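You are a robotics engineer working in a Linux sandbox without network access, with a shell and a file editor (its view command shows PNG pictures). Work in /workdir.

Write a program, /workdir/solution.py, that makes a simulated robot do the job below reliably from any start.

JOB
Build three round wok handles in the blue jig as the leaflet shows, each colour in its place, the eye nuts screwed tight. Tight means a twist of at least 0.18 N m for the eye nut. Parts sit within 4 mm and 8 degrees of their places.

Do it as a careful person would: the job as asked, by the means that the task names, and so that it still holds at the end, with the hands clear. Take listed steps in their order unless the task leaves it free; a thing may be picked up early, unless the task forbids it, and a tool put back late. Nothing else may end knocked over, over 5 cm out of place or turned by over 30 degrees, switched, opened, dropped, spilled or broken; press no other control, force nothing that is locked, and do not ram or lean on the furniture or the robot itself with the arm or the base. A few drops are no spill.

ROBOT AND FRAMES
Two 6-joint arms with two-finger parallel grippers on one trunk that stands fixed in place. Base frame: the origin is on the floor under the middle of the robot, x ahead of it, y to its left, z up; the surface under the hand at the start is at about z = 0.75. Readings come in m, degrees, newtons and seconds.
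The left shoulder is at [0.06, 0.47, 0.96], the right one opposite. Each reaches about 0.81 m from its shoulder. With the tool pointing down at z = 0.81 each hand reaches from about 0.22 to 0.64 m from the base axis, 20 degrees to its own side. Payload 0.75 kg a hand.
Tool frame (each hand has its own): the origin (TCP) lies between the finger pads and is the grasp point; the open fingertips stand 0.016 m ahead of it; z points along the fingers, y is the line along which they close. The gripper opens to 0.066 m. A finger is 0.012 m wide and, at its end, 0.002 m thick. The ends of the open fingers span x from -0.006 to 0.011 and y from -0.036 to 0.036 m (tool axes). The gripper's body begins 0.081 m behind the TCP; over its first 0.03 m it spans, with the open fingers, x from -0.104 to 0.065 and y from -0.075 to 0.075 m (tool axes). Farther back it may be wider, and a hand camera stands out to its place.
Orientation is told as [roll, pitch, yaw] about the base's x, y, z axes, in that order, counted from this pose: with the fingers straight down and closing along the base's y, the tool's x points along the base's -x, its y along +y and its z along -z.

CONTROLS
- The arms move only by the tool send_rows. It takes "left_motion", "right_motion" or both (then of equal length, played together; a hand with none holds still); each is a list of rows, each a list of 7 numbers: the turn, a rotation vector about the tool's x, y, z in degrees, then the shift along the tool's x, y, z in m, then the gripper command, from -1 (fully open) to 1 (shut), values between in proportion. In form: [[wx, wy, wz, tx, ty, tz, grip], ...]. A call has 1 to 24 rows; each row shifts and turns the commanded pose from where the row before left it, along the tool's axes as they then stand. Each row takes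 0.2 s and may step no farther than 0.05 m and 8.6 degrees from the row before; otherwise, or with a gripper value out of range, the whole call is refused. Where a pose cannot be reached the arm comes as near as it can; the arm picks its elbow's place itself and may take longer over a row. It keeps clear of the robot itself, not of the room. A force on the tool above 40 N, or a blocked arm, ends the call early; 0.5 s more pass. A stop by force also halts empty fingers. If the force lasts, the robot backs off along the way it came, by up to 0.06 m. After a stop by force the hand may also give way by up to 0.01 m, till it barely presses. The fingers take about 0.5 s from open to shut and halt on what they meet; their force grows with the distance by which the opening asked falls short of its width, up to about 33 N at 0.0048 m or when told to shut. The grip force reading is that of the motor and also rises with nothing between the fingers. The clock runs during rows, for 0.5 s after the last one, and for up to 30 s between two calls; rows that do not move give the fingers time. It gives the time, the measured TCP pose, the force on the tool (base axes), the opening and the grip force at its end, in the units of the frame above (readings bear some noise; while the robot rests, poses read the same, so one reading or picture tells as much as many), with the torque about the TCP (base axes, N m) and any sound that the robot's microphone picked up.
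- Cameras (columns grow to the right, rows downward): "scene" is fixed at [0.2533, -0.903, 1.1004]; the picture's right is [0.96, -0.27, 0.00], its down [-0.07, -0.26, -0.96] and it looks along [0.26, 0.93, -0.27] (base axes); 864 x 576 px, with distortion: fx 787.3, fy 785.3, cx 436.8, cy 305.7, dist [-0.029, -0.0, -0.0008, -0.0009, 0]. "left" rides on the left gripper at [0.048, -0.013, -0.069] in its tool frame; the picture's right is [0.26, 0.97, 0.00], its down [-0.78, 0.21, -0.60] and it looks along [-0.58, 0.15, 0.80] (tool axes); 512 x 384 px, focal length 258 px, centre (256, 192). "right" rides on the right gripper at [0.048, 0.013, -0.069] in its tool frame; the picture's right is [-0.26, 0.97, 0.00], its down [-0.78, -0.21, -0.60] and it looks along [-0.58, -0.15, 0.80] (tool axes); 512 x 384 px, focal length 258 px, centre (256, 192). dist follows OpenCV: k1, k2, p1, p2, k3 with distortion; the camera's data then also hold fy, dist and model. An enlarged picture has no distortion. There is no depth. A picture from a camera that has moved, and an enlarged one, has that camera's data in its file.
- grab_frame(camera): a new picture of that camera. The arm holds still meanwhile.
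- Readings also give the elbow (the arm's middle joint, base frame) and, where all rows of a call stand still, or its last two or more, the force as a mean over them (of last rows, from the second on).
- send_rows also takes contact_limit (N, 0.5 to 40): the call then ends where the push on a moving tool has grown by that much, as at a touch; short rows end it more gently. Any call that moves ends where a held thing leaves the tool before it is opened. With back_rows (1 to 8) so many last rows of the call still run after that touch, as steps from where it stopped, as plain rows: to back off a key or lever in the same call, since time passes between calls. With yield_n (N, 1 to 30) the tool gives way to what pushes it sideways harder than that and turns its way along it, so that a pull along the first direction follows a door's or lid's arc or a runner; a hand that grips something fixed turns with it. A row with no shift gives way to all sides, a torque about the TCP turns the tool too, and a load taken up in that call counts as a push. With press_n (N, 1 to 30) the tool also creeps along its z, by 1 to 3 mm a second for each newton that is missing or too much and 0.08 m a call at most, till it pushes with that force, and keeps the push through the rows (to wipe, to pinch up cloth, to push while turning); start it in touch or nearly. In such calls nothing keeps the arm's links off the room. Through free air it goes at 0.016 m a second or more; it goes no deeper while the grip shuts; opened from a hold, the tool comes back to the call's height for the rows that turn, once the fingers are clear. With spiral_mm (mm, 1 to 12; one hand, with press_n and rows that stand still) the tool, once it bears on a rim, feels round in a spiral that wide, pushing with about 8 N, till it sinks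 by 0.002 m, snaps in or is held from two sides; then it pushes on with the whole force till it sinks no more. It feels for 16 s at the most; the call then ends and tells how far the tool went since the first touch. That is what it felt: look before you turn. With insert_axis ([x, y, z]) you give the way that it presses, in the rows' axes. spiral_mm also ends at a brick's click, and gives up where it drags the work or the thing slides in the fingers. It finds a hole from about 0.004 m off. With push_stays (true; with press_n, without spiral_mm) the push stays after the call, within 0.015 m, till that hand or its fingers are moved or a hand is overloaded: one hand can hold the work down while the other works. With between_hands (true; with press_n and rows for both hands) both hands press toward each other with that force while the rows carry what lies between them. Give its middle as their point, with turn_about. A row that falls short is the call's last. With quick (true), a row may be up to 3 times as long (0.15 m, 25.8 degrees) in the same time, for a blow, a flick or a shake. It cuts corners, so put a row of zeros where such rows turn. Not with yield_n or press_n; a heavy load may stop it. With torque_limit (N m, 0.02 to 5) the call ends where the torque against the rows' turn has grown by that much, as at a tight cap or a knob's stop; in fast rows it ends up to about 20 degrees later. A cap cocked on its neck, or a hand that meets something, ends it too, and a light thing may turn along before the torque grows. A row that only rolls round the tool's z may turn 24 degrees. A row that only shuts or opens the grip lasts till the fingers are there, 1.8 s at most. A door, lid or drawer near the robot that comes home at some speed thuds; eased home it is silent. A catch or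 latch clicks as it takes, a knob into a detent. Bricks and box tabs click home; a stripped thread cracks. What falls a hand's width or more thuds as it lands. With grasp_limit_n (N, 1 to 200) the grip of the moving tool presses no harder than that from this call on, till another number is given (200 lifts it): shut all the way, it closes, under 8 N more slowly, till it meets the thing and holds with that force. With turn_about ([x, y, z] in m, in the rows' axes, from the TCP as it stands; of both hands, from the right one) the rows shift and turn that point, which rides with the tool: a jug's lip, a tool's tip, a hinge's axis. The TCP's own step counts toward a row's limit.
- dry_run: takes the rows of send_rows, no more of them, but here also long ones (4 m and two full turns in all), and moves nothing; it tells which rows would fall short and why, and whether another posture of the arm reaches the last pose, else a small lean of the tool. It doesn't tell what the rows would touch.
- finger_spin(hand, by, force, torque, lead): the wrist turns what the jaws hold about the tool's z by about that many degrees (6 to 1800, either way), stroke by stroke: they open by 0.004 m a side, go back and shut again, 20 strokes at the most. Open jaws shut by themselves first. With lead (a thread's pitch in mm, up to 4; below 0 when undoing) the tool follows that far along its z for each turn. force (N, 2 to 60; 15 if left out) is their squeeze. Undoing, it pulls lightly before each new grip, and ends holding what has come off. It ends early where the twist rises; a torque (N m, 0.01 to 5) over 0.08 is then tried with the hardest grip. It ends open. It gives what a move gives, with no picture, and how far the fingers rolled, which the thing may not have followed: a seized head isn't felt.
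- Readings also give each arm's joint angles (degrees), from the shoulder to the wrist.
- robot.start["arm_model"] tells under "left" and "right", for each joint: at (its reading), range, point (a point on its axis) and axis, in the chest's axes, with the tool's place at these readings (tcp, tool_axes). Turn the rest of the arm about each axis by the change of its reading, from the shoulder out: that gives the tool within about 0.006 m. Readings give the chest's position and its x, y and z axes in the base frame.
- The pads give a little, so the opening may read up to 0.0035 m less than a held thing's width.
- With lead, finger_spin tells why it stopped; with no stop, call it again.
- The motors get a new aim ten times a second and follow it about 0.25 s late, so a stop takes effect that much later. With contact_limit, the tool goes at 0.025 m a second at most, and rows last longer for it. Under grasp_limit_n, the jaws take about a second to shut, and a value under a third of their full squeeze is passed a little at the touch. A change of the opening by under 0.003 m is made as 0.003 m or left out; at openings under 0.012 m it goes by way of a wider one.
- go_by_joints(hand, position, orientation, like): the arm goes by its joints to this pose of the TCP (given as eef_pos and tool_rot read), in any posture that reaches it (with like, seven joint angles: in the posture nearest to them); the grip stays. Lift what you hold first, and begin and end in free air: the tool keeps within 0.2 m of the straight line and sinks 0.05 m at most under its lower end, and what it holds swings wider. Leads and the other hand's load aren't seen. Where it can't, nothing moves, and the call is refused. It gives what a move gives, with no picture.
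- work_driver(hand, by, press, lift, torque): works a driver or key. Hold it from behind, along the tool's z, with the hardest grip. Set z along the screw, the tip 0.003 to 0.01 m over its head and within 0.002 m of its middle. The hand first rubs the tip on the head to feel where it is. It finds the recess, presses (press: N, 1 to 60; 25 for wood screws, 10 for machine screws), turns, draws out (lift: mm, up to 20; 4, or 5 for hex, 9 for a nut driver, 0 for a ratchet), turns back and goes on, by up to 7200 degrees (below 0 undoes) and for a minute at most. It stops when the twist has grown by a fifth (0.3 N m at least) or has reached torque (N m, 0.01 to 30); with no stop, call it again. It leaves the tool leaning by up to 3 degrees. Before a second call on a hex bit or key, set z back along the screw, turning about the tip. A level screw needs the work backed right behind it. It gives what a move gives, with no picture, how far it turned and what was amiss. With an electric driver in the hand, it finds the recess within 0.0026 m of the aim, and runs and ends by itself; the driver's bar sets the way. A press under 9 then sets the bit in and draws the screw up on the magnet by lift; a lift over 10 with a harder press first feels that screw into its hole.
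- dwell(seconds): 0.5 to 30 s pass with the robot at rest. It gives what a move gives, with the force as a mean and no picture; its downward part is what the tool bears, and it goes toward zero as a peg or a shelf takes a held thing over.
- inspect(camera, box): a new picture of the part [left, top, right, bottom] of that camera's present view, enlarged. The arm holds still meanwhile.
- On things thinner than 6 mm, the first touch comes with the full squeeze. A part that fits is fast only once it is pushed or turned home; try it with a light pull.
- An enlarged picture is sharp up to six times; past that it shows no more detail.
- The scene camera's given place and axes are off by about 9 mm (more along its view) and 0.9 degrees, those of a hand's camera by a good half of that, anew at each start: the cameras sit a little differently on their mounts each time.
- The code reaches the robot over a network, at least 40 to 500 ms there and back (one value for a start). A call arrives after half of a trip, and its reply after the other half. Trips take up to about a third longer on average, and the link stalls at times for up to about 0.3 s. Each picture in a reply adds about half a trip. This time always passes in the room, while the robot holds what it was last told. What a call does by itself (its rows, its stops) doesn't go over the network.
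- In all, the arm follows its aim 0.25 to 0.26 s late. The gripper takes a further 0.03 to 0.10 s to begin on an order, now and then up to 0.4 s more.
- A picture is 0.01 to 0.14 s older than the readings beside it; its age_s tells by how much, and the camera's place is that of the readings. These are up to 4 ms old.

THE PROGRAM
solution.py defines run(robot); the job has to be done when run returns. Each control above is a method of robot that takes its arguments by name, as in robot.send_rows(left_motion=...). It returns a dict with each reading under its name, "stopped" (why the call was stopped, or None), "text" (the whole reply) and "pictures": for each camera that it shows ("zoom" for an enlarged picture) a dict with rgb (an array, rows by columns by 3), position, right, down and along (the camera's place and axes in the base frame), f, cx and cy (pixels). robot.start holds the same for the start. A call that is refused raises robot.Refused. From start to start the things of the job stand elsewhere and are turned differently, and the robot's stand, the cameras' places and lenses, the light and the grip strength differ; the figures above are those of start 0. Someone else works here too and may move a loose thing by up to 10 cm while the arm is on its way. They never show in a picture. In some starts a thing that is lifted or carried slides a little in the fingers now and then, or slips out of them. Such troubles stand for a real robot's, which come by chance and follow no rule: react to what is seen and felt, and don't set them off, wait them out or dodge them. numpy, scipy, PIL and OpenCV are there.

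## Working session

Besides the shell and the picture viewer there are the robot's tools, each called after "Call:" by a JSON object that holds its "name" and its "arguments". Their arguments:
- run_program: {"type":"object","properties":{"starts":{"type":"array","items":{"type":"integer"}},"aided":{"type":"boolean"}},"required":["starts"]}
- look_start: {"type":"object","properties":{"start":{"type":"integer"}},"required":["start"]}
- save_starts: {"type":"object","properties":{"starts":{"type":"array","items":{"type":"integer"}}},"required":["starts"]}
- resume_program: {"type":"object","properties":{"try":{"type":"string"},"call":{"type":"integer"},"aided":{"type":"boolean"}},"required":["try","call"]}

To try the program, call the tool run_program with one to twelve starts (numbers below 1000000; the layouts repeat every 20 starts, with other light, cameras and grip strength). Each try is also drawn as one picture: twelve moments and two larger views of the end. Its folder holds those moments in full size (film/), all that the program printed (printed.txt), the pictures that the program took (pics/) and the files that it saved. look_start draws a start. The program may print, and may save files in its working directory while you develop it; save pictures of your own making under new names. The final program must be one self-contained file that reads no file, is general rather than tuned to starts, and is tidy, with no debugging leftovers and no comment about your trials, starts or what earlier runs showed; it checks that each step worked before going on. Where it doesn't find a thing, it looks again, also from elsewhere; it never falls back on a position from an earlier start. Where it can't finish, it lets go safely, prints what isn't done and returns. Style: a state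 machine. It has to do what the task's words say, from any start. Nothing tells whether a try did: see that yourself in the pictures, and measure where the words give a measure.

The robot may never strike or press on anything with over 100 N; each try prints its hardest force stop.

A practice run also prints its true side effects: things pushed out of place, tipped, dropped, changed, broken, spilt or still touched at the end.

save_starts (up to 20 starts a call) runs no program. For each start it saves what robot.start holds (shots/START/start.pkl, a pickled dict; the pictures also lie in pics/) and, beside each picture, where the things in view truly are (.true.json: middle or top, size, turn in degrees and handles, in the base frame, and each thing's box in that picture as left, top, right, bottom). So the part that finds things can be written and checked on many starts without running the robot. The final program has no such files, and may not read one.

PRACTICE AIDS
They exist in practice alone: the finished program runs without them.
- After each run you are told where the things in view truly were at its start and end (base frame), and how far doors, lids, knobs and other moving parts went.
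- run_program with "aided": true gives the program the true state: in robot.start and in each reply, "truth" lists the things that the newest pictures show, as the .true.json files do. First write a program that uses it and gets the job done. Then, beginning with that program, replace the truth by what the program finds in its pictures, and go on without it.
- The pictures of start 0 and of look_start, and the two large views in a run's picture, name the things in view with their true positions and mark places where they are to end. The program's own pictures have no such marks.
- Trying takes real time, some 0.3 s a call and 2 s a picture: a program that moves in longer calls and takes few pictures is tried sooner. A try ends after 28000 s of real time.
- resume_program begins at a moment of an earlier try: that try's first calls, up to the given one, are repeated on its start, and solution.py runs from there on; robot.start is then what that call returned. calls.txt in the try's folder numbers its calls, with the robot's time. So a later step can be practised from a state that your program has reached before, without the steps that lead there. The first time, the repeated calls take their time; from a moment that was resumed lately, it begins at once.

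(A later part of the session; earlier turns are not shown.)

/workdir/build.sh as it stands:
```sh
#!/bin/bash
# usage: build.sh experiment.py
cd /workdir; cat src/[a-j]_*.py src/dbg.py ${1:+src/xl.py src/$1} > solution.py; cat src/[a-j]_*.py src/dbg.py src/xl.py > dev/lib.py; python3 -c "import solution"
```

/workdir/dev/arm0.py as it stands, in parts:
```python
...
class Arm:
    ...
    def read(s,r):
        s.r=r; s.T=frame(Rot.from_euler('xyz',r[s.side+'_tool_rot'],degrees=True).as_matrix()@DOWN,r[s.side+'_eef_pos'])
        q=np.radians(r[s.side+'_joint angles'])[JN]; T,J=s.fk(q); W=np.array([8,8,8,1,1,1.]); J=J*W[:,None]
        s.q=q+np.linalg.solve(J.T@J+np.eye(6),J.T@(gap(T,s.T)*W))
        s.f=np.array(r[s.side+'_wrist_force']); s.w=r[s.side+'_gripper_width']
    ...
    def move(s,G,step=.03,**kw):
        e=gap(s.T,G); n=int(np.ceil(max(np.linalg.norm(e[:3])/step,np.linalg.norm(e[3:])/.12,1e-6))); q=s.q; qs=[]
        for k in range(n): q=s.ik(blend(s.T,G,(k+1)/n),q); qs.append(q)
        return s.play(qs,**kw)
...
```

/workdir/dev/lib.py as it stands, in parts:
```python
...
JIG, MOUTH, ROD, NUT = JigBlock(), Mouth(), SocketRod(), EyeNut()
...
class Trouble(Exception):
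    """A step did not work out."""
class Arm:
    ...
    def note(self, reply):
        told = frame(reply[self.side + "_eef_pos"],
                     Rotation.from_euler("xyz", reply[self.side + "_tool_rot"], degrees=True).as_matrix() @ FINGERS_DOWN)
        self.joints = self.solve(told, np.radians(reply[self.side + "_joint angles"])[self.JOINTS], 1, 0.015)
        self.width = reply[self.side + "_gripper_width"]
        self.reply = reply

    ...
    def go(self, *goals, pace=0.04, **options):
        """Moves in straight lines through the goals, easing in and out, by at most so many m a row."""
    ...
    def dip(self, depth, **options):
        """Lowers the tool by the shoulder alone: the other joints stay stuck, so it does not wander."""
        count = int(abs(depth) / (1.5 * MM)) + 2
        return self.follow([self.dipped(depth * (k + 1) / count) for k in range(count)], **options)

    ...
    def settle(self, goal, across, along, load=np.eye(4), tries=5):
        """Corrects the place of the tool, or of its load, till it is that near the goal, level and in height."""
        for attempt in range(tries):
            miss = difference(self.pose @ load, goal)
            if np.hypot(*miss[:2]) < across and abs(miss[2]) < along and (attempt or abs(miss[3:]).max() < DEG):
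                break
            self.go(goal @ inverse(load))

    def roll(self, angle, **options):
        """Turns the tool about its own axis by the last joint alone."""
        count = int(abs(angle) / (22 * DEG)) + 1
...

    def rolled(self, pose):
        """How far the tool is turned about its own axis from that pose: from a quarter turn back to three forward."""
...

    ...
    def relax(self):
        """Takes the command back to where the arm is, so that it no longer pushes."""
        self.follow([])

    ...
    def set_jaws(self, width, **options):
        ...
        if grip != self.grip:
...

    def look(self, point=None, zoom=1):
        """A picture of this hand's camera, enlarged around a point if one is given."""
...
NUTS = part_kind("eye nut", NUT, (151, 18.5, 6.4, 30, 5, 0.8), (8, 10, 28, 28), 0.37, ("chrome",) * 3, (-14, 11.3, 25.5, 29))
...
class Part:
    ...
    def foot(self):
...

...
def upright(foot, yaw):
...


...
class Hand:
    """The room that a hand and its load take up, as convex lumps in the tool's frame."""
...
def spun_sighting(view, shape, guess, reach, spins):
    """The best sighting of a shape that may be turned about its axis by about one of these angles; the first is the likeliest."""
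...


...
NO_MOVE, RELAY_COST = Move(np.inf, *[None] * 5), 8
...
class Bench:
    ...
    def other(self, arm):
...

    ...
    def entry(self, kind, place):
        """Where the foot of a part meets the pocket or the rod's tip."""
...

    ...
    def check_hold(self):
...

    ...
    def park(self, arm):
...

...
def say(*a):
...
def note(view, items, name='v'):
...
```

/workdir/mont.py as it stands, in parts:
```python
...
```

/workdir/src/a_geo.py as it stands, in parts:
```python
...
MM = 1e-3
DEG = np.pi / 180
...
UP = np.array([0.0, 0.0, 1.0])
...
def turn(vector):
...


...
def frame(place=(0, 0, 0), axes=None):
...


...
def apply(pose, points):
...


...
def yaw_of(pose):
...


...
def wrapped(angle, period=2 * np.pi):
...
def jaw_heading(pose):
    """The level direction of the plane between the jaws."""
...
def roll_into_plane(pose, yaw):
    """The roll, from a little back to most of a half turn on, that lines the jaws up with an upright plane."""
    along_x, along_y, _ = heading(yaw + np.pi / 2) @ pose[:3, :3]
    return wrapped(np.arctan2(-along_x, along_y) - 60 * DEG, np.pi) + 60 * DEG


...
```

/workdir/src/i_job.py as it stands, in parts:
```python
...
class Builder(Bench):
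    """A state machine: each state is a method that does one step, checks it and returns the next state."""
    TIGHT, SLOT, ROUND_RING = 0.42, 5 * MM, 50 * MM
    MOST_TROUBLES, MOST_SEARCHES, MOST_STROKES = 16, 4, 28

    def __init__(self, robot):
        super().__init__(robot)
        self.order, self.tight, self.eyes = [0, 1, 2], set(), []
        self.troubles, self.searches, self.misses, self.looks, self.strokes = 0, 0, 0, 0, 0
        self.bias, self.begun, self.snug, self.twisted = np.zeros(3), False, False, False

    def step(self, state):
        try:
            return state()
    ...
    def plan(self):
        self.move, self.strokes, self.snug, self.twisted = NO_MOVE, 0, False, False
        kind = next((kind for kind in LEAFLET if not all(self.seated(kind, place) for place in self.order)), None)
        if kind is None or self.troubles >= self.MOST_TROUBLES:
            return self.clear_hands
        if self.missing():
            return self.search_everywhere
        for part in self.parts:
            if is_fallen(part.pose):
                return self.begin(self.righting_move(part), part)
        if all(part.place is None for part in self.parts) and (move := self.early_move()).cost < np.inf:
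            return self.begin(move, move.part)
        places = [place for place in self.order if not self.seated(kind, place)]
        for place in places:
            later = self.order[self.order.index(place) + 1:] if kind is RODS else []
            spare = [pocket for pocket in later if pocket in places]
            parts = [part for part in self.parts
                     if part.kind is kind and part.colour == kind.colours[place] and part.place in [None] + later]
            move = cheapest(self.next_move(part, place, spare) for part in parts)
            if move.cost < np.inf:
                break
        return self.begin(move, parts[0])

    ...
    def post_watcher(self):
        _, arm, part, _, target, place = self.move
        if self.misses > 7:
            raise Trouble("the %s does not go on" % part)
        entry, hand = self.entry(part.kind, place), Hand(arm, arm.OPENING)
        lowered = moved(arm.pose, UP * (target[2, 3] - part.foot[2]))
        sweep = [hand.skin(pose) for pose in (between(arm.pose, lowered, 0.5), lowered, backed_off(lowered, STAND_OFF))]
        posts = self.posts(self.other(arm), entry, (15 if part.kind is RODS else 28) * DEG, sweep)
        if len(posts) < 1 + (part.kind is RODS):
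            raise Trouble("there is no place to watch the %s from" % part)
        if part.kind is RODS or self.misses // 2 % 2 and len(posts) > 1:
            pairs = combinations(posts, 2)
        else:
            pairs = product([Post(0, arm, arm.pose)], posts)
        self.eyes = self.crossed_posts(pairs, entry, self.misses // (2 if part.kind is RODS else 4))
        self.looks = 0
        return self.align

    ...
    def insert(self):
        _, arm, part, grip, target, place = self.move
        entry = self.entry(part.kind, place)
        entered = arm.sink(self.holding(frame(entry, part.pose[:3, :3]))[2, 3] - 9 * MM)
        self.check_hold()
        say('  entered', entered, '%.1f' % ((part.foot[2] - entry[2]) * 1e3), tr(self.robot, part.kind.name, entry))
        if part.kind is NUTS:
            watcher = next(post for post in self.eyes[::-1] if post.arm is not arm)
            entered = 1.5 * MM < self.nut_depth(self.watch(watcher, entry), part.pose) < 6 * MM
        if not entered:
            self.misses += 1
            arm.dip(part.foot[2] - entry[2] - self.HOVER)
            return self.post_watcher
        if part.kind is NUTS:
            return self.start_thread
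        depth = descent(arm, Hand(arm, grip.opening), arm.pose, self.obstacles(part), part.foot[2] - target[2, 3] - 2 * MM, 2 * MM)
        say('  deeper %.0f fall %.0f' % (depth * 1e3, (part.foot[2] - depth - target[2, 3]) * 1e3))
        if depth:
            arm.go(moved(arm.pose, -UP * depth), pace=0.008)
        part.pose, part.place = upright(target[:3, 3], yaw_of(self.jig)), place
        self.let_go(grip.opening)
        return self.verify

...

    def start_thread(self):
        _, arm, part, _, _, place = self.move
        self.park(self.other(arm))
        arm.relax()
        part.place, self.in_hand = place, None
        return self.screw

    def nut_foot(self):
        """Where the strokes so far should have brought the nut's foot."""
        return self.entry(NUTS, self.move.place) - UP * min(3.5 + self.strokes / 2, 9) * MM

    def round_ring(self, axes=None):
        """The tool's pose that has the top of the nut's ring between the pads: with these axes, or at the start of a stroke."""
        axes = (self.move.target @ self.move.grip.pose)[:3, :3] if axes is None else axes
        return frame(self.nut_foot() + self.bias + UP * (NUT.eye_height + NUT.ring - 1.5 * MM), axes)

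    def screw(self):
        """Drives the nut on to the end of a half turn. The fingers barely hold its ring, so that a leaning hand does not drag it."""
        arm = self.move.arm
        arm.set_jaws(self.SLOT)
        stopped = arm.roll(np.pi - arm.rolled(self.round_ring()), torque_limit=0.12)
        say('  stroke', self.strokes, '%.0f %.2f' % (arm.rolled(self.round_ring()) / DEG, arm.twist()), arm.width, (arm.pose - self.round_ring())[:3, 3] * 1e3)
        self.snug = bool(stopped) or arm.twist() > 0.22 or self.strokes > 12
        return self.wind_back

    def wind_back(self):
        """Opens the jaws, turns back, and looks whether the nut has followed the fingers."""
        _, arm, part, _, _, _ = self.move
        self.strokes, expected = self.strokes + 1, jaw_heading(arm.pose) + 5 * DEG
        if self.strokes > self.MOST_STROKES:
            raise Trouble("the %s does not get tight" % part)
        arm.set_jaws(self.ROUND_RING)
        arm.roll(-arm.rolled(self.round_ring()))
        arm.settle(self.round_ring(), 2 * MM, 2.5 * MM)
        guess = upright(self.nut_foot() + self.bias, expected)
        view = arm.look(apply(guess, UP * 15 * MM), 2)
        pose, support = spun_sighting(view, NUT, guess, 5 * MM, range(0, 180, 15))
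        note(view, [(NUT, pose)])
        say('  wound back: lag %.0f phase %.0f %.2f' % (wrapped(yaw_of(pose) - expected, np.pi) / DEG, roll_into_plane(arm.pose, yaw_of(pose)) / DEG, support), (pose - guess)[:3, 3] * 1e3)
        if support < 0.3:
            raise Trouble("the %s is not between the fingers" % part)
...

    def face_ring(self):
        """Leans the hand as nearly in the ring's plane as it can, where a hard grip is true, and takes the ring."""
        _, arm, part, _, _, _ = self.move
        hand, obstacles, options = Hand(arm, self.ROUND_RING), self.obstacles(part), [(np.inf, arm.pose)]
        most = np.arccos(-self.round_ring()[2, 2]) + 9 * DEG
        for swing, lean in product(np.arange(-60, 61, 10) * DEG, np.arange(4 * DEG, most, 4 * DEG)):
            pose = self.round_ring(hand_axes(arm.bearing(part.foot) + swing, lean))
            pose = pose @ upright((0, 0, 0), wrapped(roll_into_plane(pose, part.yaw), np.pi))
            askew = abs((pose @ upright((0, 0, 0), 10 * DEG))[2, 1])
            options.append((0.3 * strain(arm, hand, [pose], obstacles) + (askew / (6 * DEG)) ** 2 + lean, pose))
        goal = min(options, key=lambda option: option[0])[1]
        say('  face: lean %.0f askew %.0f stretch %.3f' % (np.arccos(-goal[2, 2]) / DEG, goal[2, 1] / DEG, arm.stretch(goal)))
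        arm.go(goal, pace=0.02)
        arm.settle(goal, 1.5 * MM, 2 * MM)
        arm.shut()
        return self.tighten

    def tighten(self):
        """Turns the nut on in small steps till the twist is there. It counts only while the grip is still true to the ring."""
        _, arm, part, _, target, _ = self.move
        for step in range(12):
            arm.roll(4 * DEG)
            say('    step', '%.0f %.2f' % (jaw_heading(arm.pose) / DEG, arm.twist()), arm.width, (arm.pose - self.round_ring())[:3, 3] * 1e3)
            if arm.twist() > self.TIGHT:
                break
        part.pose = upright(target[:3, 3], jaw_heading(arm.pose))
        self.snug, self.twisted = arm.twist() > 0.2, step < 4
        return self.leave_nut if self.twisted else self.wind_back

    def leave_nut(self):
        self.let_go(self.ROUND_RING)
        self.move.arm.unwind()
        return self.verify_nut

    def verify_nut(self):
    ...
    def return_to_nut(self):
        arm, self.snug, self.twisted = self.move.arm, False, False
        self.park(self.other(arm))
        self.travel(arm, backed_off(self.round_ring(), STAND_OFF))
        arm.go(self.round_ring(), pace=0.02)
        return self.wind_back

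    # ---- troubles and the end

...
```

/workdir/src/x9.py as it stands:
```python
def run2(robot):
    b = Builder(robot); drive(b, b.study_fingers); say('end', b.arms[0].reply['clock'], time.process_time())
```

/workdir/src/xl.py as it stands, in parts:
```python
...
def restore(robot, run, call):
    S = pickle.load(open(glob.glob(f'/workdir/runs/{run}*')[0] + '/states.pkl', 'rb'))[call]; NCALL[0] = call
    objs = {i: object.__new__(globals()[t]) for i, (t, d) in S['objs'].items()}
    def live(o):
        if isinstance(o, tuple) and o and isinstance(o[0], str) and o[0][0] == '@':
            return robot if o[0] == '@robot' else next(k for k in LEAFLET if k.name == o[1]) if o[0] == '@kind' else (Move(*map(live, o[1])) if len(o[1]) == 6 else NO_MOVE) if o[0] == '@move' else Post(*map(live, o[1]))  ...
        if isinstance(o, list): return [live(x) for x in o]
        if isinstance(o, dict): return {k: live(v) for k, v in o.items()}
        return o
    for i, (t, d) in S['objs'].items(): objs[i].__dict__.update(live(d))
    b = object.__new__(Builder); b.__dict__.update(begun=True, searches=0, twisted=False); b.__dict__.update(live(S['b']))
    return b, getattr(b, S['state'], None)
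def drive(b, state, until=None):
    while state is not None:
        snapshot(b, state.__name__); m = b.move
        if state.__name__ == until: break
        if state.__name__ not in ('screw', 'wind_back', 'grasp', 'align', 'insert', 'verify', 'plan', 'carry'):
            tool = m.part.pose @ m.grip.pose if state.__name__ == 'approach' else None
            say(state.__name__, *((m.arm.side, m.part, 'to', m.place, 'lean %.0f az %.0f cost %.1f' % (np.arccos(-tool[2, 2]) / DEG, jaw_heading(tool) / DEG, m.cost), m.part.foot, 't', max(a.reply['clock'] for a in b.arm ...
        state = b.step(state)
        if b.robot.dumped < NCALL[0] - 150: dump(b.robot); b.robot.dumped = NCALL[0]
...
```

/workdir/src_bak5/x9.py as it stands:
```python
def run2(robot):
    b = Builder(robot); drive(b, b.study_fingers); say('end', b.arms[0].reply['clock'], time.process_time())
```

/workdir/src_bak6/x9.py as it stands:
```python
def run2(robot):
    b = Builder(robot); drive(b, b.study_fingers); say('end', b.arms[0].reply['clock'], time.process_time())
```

View /workdir/v/a.png

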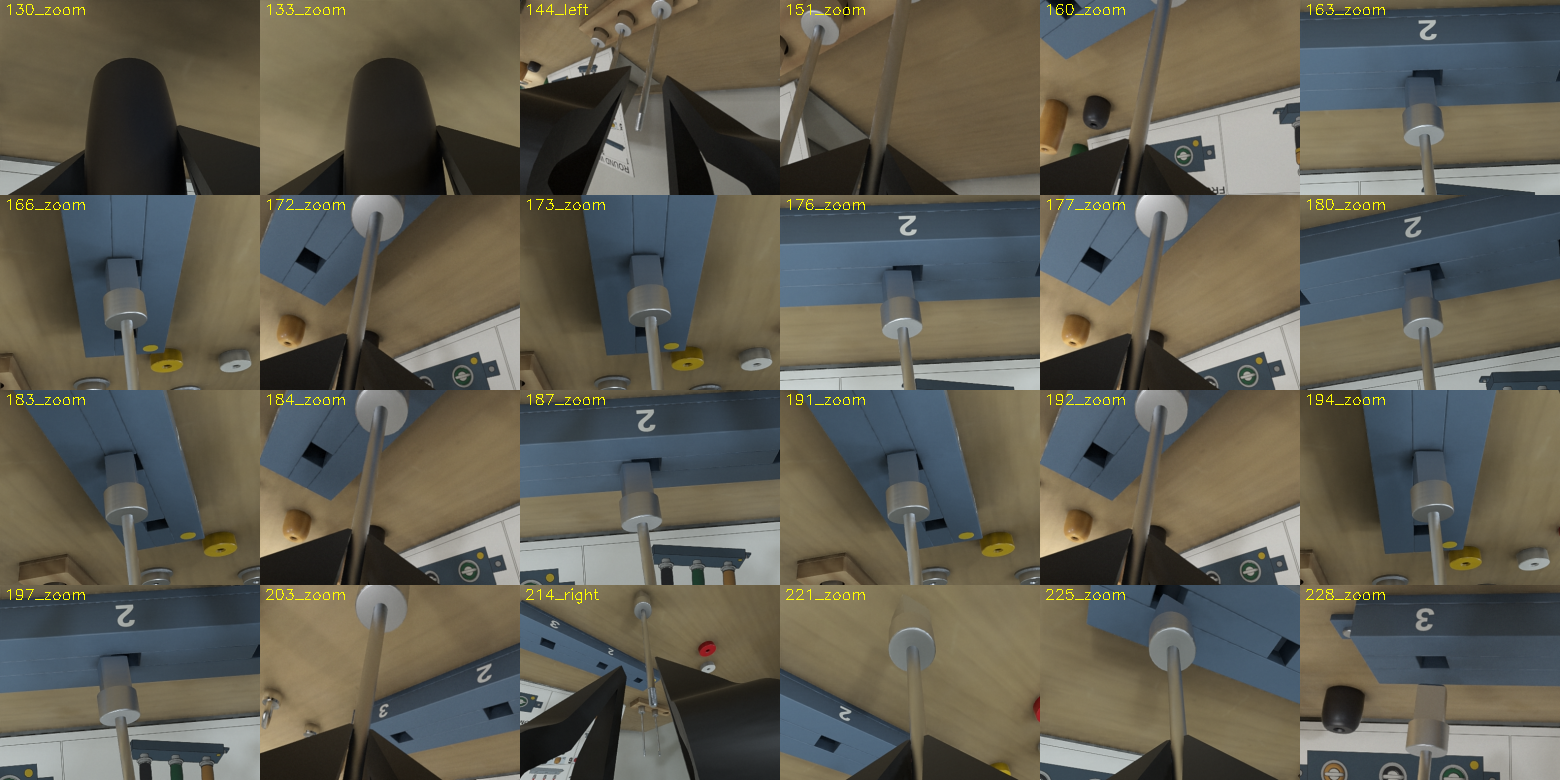

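```bash
cd /workdir && python3 - <<'E'
p='src/i_job.py'; s=open(p).read()
a=s.index('    def start_thread(self):'); b=s.index('    def face_ring(self):')
s=s[:a]+'''    def start_thread(self):
        _, arm, part, _, _, place = self.move
        self.park(self.other(arm))
        arm.relax()
        part.place, self.in_hand = place, None
        self.strokes, self.turned, self.resisted = 0, 0, False
        return self.screw

    def nut_foot(self):
        """Where the strokes so far should have brought the nut's foot."""
        return self.entry(NUTS, self.move.place) - UP * min(3.5 * MM + self.PITCH * self.turned / (2 * np.pi), 9 * MM)

    def round_ring(self, axes=None):
        """The tool's pose that has the top of the nut's ring between the pads: with these axes, or at the start of a stroke."""
        axes = (self.move.target @ self.move.grip.pose)[:3, :3] if axes is None else axes
        return frame(self.nut_foot() + self.bias + UP * (NUT.eye_height + NUT.ring - 1.5 * MM), axes)

    def find_ring(self):
        """Looks at the nut between the open jaws, and tells by how much its ring is turned from where it was thought to be."""
        _, arm, part, _, _, _ = self.move
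        self.strokes += 1
        if self.strokes > self.MOST_STROKES:
            raise Trouble("the %s does not get tight" % part)
        arm.settle(self.round_ring(), 2 * MM, 2.5 * MM)
        guess = upright(self.nut_foot() + self.bias, part.yaw)
        view = arm.look(apply(guess, UP * 15 * MM), 2)
        pose, support = spun_sighting(view, NUT, guess, 5 * MM, range(0, 180, 15))
        note(view, [(NUT, pose)])
        say('  ring: turned %.0f phase %.0f %.2f' % (wrapped(yaw_of(pose) - part.yaw, np.pi) / DEG, roll_into_plane(arm.pose, yaw_of(pose)) / DEG, support), (pose - guess)[:3, 3] * 1e3)
        if support < 0.3:
            raise Trouble("the %s is not between the fingers" % part)
        part.pose = upright(self.nut_foot(), yaw_of(pose))
        return abs(wrapped(part.yaw - yaw_of(guess), np.pi))

    def line_up(self):
        arm = self.move.arm
        if abs(phase := roll_into_plane(arm.pose, self.move.part.yaw)) > 15 * DEG:
            arm.roll(phase)
        return self.screw

    def screw(self):
        """Drives the nut on by one stroke. The fingers barely hold its ring, so that a leaning hand does not drag it.

        A stroke goes to the end of a half turn. After one that met resistance, a short one tries whether the nut is down."""
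        _, arm, part, _, _, _ = self.move
        arm.set_jaws(self.SLOT)
        start, trying = arm.rolled(self.round_ring()), self.resisted
        stopped = arm.roll(self.SHORT_STROKE if trying else np.pi - start, torque_limit=0.12)
        end, driven_to, twist = arm.rolled(self.round_ring()), jaw_heading(arm.pose) + 5 * DEG, arm.twist()
        say('  stroke', self.strokes, '%.0f..%.0f %.2f' % (start / DEG, end / DEG, twist), arm.width, (arm.pose - self.round_ring())[:3, 3] * 1e3)
        self.turned += end - start
        arm.set_jaws(self.ROUND_RING)
        arm.roll(-end)
        if self.find_ring() < self.STALL and trying:
            return self.face_ring
        overdue = self.turned > self.THREAD and not trying
        self.resisted = bool(stopped) or twist > 0.22 or abs(wrapped(part.yaw - driven_to, np.pi)) > self.STALL or overdue
        return self.line_up

'''+s[b:]
a=s.index('    def tighten(self):'); b=s.index('    def leave_nut(self):')
s=s[:a]+'''    def tighten(self):
        """Turns the nut on in small steps till the twist is there. It counts only while the grip is still true to the ring."""
        _, arm, part, _, target, _ = self.move
        for step in range(10):
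            arm.roll(4 * DEG)
            say('    step', '%.0f %.2f' % (jaw_heading(arm.pose) / DEG, arm.twist()), arm.width, (arm.pose - self.round_ring())[:3, 3] * 1e3)
            if arm.twist() > self.TIGHT:
                break
        self.twisted = step < 4
        if self.twisted:
            part.pose = upright(target[:3, 3], jaw_heading(arm.pose))
            return self.leave_nut
        arm.set_jaws(self.ROUND_RING)
        arm.go(self.round_ring(), pace=0.02)
        return self.face_ring if self.find_ring() < self.STALL else self.line_up

'''+s[b:]
s=s.replace('''        arm, self.snug, self.twisted = self.move.arm, False, False
''','''        arm, self.resisted, self.twisted = self.move.arm, False, False
''')
s=s.replace('''        arm.go(self.round_ring(), pace=0.02)
        return self.wind_back
''','''        arm.go(self.round_ring(), pace=0.02)
        self.find_ring()
        return self.line_up
''')
s=s.replace('''    TIGHT, SLOT, ROUND_RING = 0.42, 5 * MM, 50 * MM
    MOST_TROUBLES, MOST_SEARCHES, MOST_STROKES = 16, 4, 28
''','''    TIGHT, SLOT, ROUND_RING = 0.42, 5 * MM, 50 * MM
    PITCH, THREAD, SHORT_STROKE, STALL = 1 * MM, 6.25 * 360 * DEG, 60 * DEG, 25 * DEG
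    MOST_TROUBLES, MOST_SEARCHES, MOST_STROKES = 16, 4, 40
''')
s=s.replace('''        self.troubles, self.searches, self.misses, self.looks, self.strokes = 0, 0, 0, 0, 0
        self.bias, self.begun, self.snug, self.twisted = np.zeros(3), False, False, False
''','''        self.troubles, self.searches, self.misses, self.looks, self.strokes, self.turned = 0, 0, 0, 0, 0, 0
        self.bias, self.begun, self.resisted, self.twisted = np.zeros(3), False, False, False
''')
s=s.replace('''        self.move, self.strokes, self.snug, self.twisted = NO_MOVE, 0, False, False
''','''        self.move, self.strokes, self.turned, self.resisted, self.twisted = NO_MOVE, 0, 0, False, False
''')
s=s.replace('''        self.strokes, self.turned, self.resisted = 0, 0, False
        return self.screw''','''        return self.screw''')
# hover
s=s.replace('''        entry, hand = self.entry(part.kind, place), Hand(arm, arm.OPENING)
        lowered''','''        entry, hand = self.entry(part.kind, place), Hand(arm, arm.OPENING)
        if self.misses and part.foot[2] < (height := entry[2] + self.HOVER + self.misses // 2 * 2 * MM) - 2 * MM:
            arm.dip(part.foot[2] - height)
            self.check_hold()
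        lowered''')
s=s.replace('''            self.misses += 1
            arm.dip(part.foot[2] - entry[2] - self.HOVER)
            return self.post_watcher''','''            self.misses += 1
            return self.post_watcher''')
open(p,'w').write(s)
p='src/a_geo.py'; s=open(p).read()
s=s.replace('''"""The roll, from a little back to most of a half turn on, that lines''','''"""The roll, from a sixth of a turn back to a third forward, that lines''').replace("- 60 * DEG, np.pi) + 60 * DEG","- 30 * DEG, np.pi) + 30 * DEG")
open(p,'w').write(s)
E
grep -n 'snug\|wind_back' src/[a-j]*.py; sed -i "s/('screw', 'wind_back', /('screw', 'line_up', /" src/xl.py; cat src/x12.py; grep -n 'def post_watcher' -A22 src/i_job.py | head -30
```

```text
def run2(robot):
    b, state = restore(robot, '024_start22', 702); arm = b.move.arm
    b.start_thread()
    for k, w in enumerate((5.5, 5.5, 4.5, 4.5, 6.5, 6.5, 3, 3, 5.5, 4.5)):
        arm.set_jaws(w * MM); p0 = arm.pose; T = []
        for i in range(4):
            arm.roll((i + 1) * np.pi / 4 - arm.rolled(b.stroke_start)); T.append((arm.twist(), arm.width * 1e3, np.linalg.norm((arm.pose - p0)[:3, 3]) * 1e3))
        say('slot', w, *np.array(T).T); b.strokes += 1; b.wind_back()
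    drive(b, b.screw); say('end', b.arms[0].reply['clock'], time.process_time())
196:    def post_watcher(self):
197-        _, arm, part, _, target, place = self.move
198-        if self.misses > 7:
199-            raise Trouble("the %s does not go on" % part)
200-        entry, hand = self.entry(part.kind, place), Hand(arm, arm.OPENING)
201-        if self.misses and part.foot[2] < (height := entry[2] + self.HOVER + self.misses // 2 * 2 * MM) - 2 * MM:
202-            arm.dip(part.foot[2] - height)
203-            self.check_hold()
204-        lowered = moved(arm.pose, UP * (target[2, 3] - part.foot[2]))
205-        sweep = [hand.skin(pose) for pose in (between(arm.pose, lowered, 0.5), lowered, backed_off(lowered, STAND_OFF))]
206-        posts = self.posts(self.other(arm), entry, (15 if part.kind is RODS else 28) * DEG, sweep)
207-        if len(posts) < 1 + (part.kind is RODS):
208-            raise Trouble("there is no place to watch the %s from" % part)
209-        if part.kind is RODS or self.misses // 2 % 2 and len(posts) > 1:
210-            pairs = combinations(posts, 2)
211-        else:
212-            pairs = product([Post(0, arm, arm.pose)], posts)
213-        self.eyes = self.crossed_posts(pairs, entry, self.misses // (2 if part.kind is RODS else 4))
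214-        self.looks = 0
215-        return self.align
216-
217-    def measure(self):
218-        """The held part's pose, as two crossed views show it against its entry. None if that is unclear."""
```

```bash
cd /workdir && sed -i 's/b.__dict__.update(begun=True, searches=0, twisted=False)/b.__dict__.update(begun=True, searches=0, twisted=False, turned=0, resisted=False)/' src/xl.py && ./build.sh x9.py && cat > dev/nuts.py <<'E'
import sys,glob
for d in sorted(glob.glob('/workdir/runs/'+sys.argv[1]+'*')):
    o=[]
    for l in open(d+'/out.txt'):
        t=l.split()
        if 'start_thread' in l: o.append('\n   ')
        elif 'stroke' in t[1:2]:
            a,b=map(float,t[3].split('..')); show=b<172 or abs(a)>20 or int(t[2])>11
            if show: o.append('s%s:%s/%s'%(t[2],t[3],t[4]))
        elif 'ring:' in l and show: o.append('(t%s p%s)'%(t[3],t[5]))
        elif 'face:' in l: o.append('L%s a%s'%(t[3],t[5])); show=True
        elif 'step' in t[1:2]: o.append(t[3])
        elif 'on tip' in l and float(t[6])>5: o.append('d'+t[6])
        elif 'TROUBLE' in l: o.append('\n   '+l.strip())
        elif 'STOP' in l and 'torque' not in l: o.append('['+l.split('):')[1][:22]+']')
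    print(d.split('start')[1],' '.join(o)[:1500])
E
```

```text
(no output)
```

Call:
{"name": "run_program", "arguments": {"starts": [75,84,85,86], "aided": true}}

```text
start 75: the program ran to its end; ended at 2100 s after 979 calls; force stops 0; side effects: none; picture: runs/031_start75/film.png
truly, at the start (base frame, m): socket rod middle [0.623, 0.285, 0.834], turned -90.0 degrees; flame guard middle [0.532, 0.33, 0.756], turned -58.0 degrees; beech long grip middle [0.704, -0.266, 0.781], turned -55.0 degrees; red grip band middle [0.419, 0.168, 0.756], turned -80.0 degrees; green grip end middle [0.507, -0.371, 0.765], turned -100.0 degrees; socket rod middle [0.623, 0.225, 0.834], turned -90.0 degrees; flame guard middle [0.55, 0.259, 0.756], turned -103.0 degrees; green long grip middle [0.598, -0.371, 0.781], turned -108.0 degrees; white grip band middle [0.347, 0.268, 0.756], turned -78.0 degrees; black grip end middle [0.465, -0.294, 0.765], turned -65.0 degrees; socket rod middle [0.623, 0.165, 0.834], turned -90.0 degrees; flame guard middle [0.62, 0.084, 0.756], turned -103.0 degrees; black long grip middle [0.569, -0.12, 0.781], turned -89.0 degrees; yellow grip band middle [0.491, 0.243, 0.756], turned -97.0 degrees; beech grip end middle [0.538, -0.232, 0.765], turned -56.0 degrees; eye nut middle [0.329, -0.168, 0.77], turned -83.0 degrees
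truly, at the end (base frame, m): socket rod middle [0.498, -0.115, 0.836], turned -94.0 degrees; flame guard middle [0.498, -0.031, 0.797], turned -134.0 degrees; beech long grip middle [0.498, 0.055, 0.834], turned -48.0 degrees; red grip band middle [0.498, 0.055, 0.871], turned -95.0 degrees; green grip end middle [0.498, 0.055, 0.892], turned -33.0 degrees; socket rod middle [0.498, -0.03, 0.836], turned -93.0 degrees; flame guard middle [0.498, -0.115, 0.797], turned 139.0 degrees; green long grip middle [0.498, -0.03, 0.834], turned -91.0 degrees; white grip band middle [0.498, -0.03, 0.871], turned 174.0 degrees; black grip end middle [0.498, -0.03, 0.892], turned -94.0 degrees; socket rod middle [0.498, 0.055, 0.836], turned -93.0 degrees; flame guard middle [0.498, 0.055, 0.797], turned -129.0 degrees; black long grip middle [0.498, -0.115, 0.834], turned -112.0 degrees; yellow grip band middle [0.498, -0.115, 0.871], turned 161.0 degrees; beech grip end middle [0.498, -0.115, 0.892], turned -88.0 degrees; eye nut middle [0.498, -0.03, 0.927], turned -170.0 degrees
The steel socket rod is at place 2.
The steel socket rod is at place 3.
The steel socket rod is at place 2.
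The steel socket rod is at place 1.
The steel flame guard is at place 3.
The steel flame guard is at place 2.
The steel flame guard is at place 1.
The black long grip is at place 3.
The green long grip is at place 2.
The beech long grip is at place 1.
The yellow grip band is at place 3.
The white grip band is at place 2.
The red grip band is at place 1.
The beech grip end is at place 3.
The black grip end is at place 2.
The green grip end is at place 1.
The chrome eye nut at place 3 is tight.
The chrome eye nut at place 2 is tight.
The chrome eye nut at place 1 is tight.
The three handles are built.

start 84: the program ran to its end; ended at 1919 s after 931 calls; force stops 0; side effects: none; picture: runs/031_start84/film.png
truly, at the start (base frame, m): socket rod middle [0.623, 0.285, 0.834], turned -90.0 degrees; flame guard middle [0.558, 0.342, 0.756], turned -69.0 degrees; beech long grip middle [0.605, -0.277, 0.781], turned -119.0 degrees; red grip band middle [0.349, 0.079, 0.756], turned -128.0 degrees; green grip end middle [0.543, -0.358, 0.765], turned -106.0 degrees; socket rod middle [0.623, 0.225, 0.834], turned -90.0 degrees; flame guard middle [0.527, 0.216, 0.756], turned -84.0 degrees; green long grip middle [0.721, -0.309, 0.781], turned -107.0 degrees; white grip band middle [0.396, 0.156, 0.756], turned -65.0 degrees; black grip end middle [0.549, -0.291, 0.765], turned -75.0 degrees; socket rod middle [0.623, 0.165, 0.834], turned -90.0 degrees; flame guard middle [0.578, 0.087, 0.756], turned -68.0 degrees; black long grip middle [0.638, -0.17, 0.781], turned -121.0 degrees; yellow grip band middle [0.35, 0.232, 0.756], turned -75.0 degrees; beech grip end middle [0.595, -0.093, 0.765], turned -124.0 degrees; eye nut middle [0.48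, -0.238, 0.77], turned -104.0 degrees
truly, at the end (base frame, m): socket rod middle [0.498, -0.115, 0.836], turned -93.0 degrees; flame guard middle [0.498, 0.055, 0.797], turned -128.0 degrees; beech long grip middle [0.498, 0.055, 0.834], turned -76.0 degrees; red grip band middle [0.498, 0.055, 0.871], turned -119.0 degrees; green grip end middle [0.498, 0.055, 0.892], turned -132.0 degrees; socket rod middle [0.498, -0.03, 0.836], turned -93.0 degrees; flame guard middle [0.499, -0.03, 0.797], turned -92.0 degrees; green long grip middle [0.498, -0.03, 0.834], turned -66.0 degrees; white grip band middle [0.498, -0.03, 0.871], turned -30.0 degrees; black grip end middle [0.498, -0.03, 0.892], turned -39.0 degrees; socket rod middle [0.498, 0.055, 0.836], turned -93.0 degrees; flame guard middle [0.498, -0.115, 0.797], turned -57.0 degrees; black long grip middle [0.498, -0.115, 0.834], turned -116.0 degrees; yellow grip band middle [0.498, -0.115, 0.871], turned -116.0 degrees; beech grip end middle [0.497, -0.115, 0.892], turned -165.0 degrees; eye nut middle [0.498, -0.115, 0.927], turned -172.0 degrees
Trouble: the steel flame guard is not where it was
The steel socket rod is at place 2.
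The steel socket rod is at place 3.
The steel socket rod is at place 2.
The steel socket rod is at place 1.
The steel flame guard is at place 3.
The steel flame guard is at place 2.
The steel flame guard is at place 1.
The black long grip is at place 3.
The green long grip is at place 2.
The beech long grip is at place 1.
The yellow grip band is at place 3.
The white grip band is at place 2.
The red grip band is at place 1.
The beech grip end is at place 3.
The black grip end is at place 2.
The green grip end is at place 1.
The chrome eye nut at place 3 is tight.
The chrome eye nut at place 2 is tight.
The chrome eye nut at place 1 is tight.
The three handles are built.

start 85: the program ran to its end; ended at 1914 s after 892 calls; force stops 0; side effects: none; picture: runs/031_start85/film.png
truly, at the start (base frame, m): socket rod middle [0.623, 0.285, 0.834], turned -90.0 degrees; flame guard middle [0.406, 0.245, 0.756], turned -115.0 degrees; beech long grip middle [0.587, -0.261, 0.781], turned -121.0 degrees; red grip band middle [0.368, 0.021, 0.756], turned -95.0 degrees; green grip end middle [0.516, -0.371, 0.765], turned -55.0 degrees; socket rod middle [0.623, 0.225, 0.834], turned -90.0 degrees; flame guard middle [0.543, 0.241, 0.756], turned -117.0 degrees; green long grip middle [0.709, -0.321, 0.781], turned -64.0 degrees; white grip band middle [0.45, 0.338, 0.756], turned -72.0 degrees; black grip end middle [0.456, -0.31, 0.765], turned -67.0 degrees; socket rod middle [0.623, 0.165, 0.834], turned -90.0 degrees; flame guard middle [0.401, 0.141, 0.756], turned -89.0 degrees; black long grip middle [0.642, -0.201, 0.781], turned -124.0 degrees; yellow grip band middle [0.544, 0.159, 0.756], turned -125.0 degrees; beech grip end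 middle [0.489, -0.236, 0.765], turned -98.0 degrees; eye nut middle [0.378, -0.152, 0.77], turned -124.0 degrees
truly, at the end (base frame, m): socket rod middle [0.498, -0.115, 0.836], turned -94.0 degrees; flame guard middle [0.498, 0.055, 0.797], turned -114.0 degrees; beech long grip middle [0.498, 0.055, 0.834], turned -128.0 degrees; red grip band middle [0.498, 0.055, 0.871], turned -86.0 degrees; green grip end middle [0.498, 0.055, 0.892], turned 22.0 degrees; socket rod middle [0.498, -0.03, 0.836], turned -94.0 degrees; flame guard middle [0.498, -0.03, 0.797], turned -150.0 degrees; green long grip middle [0.498, -0.03, 0.834], turned -42.0 degrees; white grip band middle [0.499, -0.03, 0.871], turned -71.0 degrees; black grip end middle [0.498, -0.03, 0.892], turned -103.0 degrees; socket rod middle [0.498, 0.055, 0.836], turned -92.0 degrees; flame guard middle [0.498, -0.115, 0.797], turned -134.0 degrees; black long grip middle [0.498, -0.115, 0.834], turned -120.0 degrees; yellow grip band middle [0.498, -0.115, 0.871], turned -156.0 degrees; beech grip end middle [0.498, -0.115, 0.892], turned -99.0 degrees; eye nut middle [0.498, -0.115, 0.927], turned -167.0 degrees
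The steel socket rod is at place 2.
The steel socket rod is at place 3.
The steel socket rod is at place 2.
The steel socket rod is at place 1.
The steel flame guard is at place 3.
The steel flame guard is at place 2.
The steel flame guard is at place 1.
The black long grip is at place 3.
The green long grip is at place 2.
The beech long grip is at place 1.
Trouble: the yellow grip band is not where it was
The yellow grip band is at place 3.
The white grip band is at place 2.
The red grip band is at place 1.
The beech grip end is at place 3.
The black grip end is at place 2.
The green grip end is at place 1.
The chrome eye nut at place 3 is tight.
The chrome eye nut at place 2 is tight.
The chrome eye nut at place 1 is tight.
The three handles are built.

start 86: the program ran to its end; ended at 1054 s after 432 calls; force stops 0; side effects: none; picture: runs/031_start86/film.png
truly, at the start (base frame, m): socket rod middle [0.623, 0.285, 0.834], turned -90.0 degrees; flame guard middle [0.529, 0.305, 0.756], turned -75.0 degrees; beech long grip middle [0.665, -0.222, 0.781], turned -103.0 degrees; red grip band middle [0.586, 0.046, 0.756], turned -58.0 degrees; green grip end middle [0.521, -0.405, 0.765], turned -106.0 degrees; socket rod middle [0.623, 0.225, 0.834], turned -90.0 degrees; flame guard middle [0.418, 0.096, 0.756], turned -96.0 degrees; green long grip middle [0.586, -0.394, 0.781], turned -117.0 degrees; white grip band middle [0.406, 0.255, 0.756], turned -74.0 degrees; black grip end middle [0.474, -0.203, 0.765], turned -66.0 degrees; socket rod middle [0.623, 0.165, 0.834], turned -90.0 degrees; flame guard middle [0.543, 0.19, 0.756], turned -56.0 degrees; black long grip middle [0.616, -0.204, 0.781], turned -93.0 degrees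; yellow grip band middle [0.425, 0.18, 0.756], turned -104.0 degrees; beech grip end middle [0.54, -0.255, 0.765], turned -59.0 degrees; eye nut middle [0.379, -0.173, 0.77], turned -129.0 degrees
truly, at the end (base frame, m): socket rod middle [0.498, -0.115, 0.836], turned -90.0 degrees; flame guard middle [0.529, 0.305, 0.756], turned -75.0 degrees; beech long grip middle [0.665, -0.222, 0.781], turned -103.0 degrees; red grip band middle [0.306, 0.003, 0.756], turned -111.0 degrees; green grip end middle [0.521, -0.405, 0.765], turned -106.0 degrees; socket rod middle [0.498, -0.03, 0.836], turned -90.0 degrees; flame guard middle [0.498, -0.115, 0.797], turned -114.0 degrees; green long grip middle [0.586, -0.394, 0.781], turned -117.0 degrees; white grip band middle [0.406, 0.255, 0.756], turned -74.0 degrees; black grip end middle [0.474, -0.203, 0.765], turned -66.0 degrees; socket rod middle [0.498, 0.055, 0.836], turned -90.0 degrees; flame guard middle [0.517, 0.146, 0.756], turned -18.0 degrees; black long grip middle [0.616, -0.204, 0.781], turned -93.0 degrees; yellow grip band middle [0.425, 0.18, 0.756], turned -104.0 degrees; beech grip end middle [0.54, -0.255, 0.765], turned -59.0 degrees; eye nut middle [0.379, -0.173, 0.77], turned -129.0 degrees
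The steel socket rod is at place 2.
The steel socket rod is at place 3.
The steel socket rod is at place 2.
The steel socket rod is at place 1.
The steel flame guard is at place 3.
Trouble: the steel flame guard is not in the fingers
Not in sight: steel flame guard
Not in sight: steel flame guard
Not in sight: steel flame guard
Not in sight: steel flame guard
Not done: flame guard at place 1, flame guard at place 2, long grip at place 1, long grip at place 2, long grip at place 3, grip band at place 1, grip band at place 2, grip band at place 3, grip end at place 1, grip end at place 2, grip end at place 3, eye nut at place 1, eye nut at place 2, eye nut at place 3.
```

```bash
cd /workdir && python3 dev/nuts.py 031
```

```text
75 
    s12:-0..46/0.03 (t-33 p32) s13:31..66/0.32 (t-21 p53) L20 a-4 0.48 d9.4 
    s12:-0..54/0.04 (t-28 p35) s13:35..71/-0.07 (t-10 p45) L36 a-3 0.19 0.46 d9.4 
    [ the held thing left t] s1:0..82/-0.01 (t-90 p78) s2:78..138/0.04 (t-51 p-47) [ the held thing left t] s3:-46..12/0.02 (t-57 p7) s4:0..60/0.13 (t-33 p38) s5:37..180/0.04 (t43 p-3) s12:-0..180/0.11 (t5 p-6) s13:0..179/0.10 (t-3 p-2) s14:-1..180/0.07 (t11 p-12) s15:-0..49/-0.00 (t-44 p28) s16:28..71/0.21 (t-11 p38) L36 a-7 0.30 0.36 0.50 d9.5
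84 
   [80] TROUBLE approach the steel flame guard is not where it was 
    [ the held thing left t] s12:-0..52/0.22 (t-40 p31) s13:30..67/0.11 (t-14 p44) L16 a-3 0.30 0.56 d9.1 
    [ the held thing left t] s12:-1..180/0.09 (t-43 p23) s13:24..70/-0.11 (t-14 p38) L36 a-7 0.11 0.31 0.45 d9.6 
    [ the held thing left t] s12:-0..164/0.02 (t-45 p32) s13:31..91/0.10 (t0 p30) L28 a-5 0.15 0.52 d9.4
85 
   [367] TROUBLE approach the yellow grip band is not where it was 
    [ the held thing left t] s12:-1..48/0.20 (t-42 p29) s13:30..80/-0.04 (t-6 p37) L12 a-2 0.14 0.49 d9.0 
    s12:-0..46/0.00 (t-46 p31) s13:30..63/0.09 (t-3 p34) L32 a-4 0.24 0.37 0.51 d9.6 
    s12:0..65/0.02 (t-38 p31) [ the held thing left t] s13:30..64/-0.02 (t-1 p32) L28 a-5 0.11 0.34 0.45 d10.2
86 [ the held thing left t] 
   [264] TROUBLE carry the steel flame guard is not in the fingers
```

```bash
cd /workdir/runs/031_start86 && awk -F'[][]' '$2>=248' out.txt | cut -c1-200 | head -24; ls *.jpg | tail -4; cd /workdir; python3 mont.py v/a.png 3 512 $(ls runs/031_start86/pics/*.png | sort -t/ -k4 -n | awk -F/ '{split($4,a,"_"); if (a[1]>=295 && a[1]<=335) print}' | head -9)
```

```text
[252]   verify [-0.07  0.07  0.61] 0.72 [([0.498, -0.115, 0.797], -114.0, 0, [0.791, 0.803])]
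[252] approach left steel flame guard to 1 lean 38 az -59 cost 4.3 [0.54 0.2  0.75] t 563.9
[256]   standing [-0.29  0.09 -0.66 -0.  ] 0.71 [([0.543, 0.19, 0.756], -56.0, 0, [0.75, 0.762])]
[261]   grip off [ 0.87 -0.26  0.05] 0.0295
[263]   in hand [-0.05  0.02 -0.34] [-0.04 -1.06  0.03] 0.74 0.0295 [([0.542, 0.191, 0.792], -56.0, 1, [0.785, 0.798])]
[264] STOP send_rows stopped in row 8 (left hand): the held thing left the tool; the commanded pose is now the measured one
[264] TROUBLE carry the steel flame guard is not in the fingers
[264] recover
[267] search_nearby
[280]   truth [([0.517, 0.146, 0.756], -18.0, 180, [0.75, 0.762])]
[280] search_everywhere
[317] take_stock
[317] search_everywhere
[355] take_stock
[355]   found black long grip [ 621.08 -197.28  780.  ]  -0 0.70
[355]   found steel flame guard [530.03 310.1  756.  ]  -0 0.67
[355]   found red grip band [309.47   5.7  756.  ]  0 0.66
[355]   found green long grip [ 593.89 -388.37  780.  ]  0 0.64
[355]   found white grip band [407.54 259.92 756.  ]  0 0.64
[355]   found beech long grip [ 671.09 -214.33  780.  ]  -0 0.62
[355]   found black grip end [ 479.75 -198.91  765.  ]  -0 0.62
[355]   found beech grip end [ 545.87 -248.38  765.  ]  -0 0.62
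[355]   found yellow grip band [426.84 184.04 756.  ]  0 0.61
[355]   found chrome eye nut [ 485.91 -296.01  770.  ]  118 0.59
0252_v.jpg
0256_v.jpg
0263_v.jpg
0280_v.jpg
```

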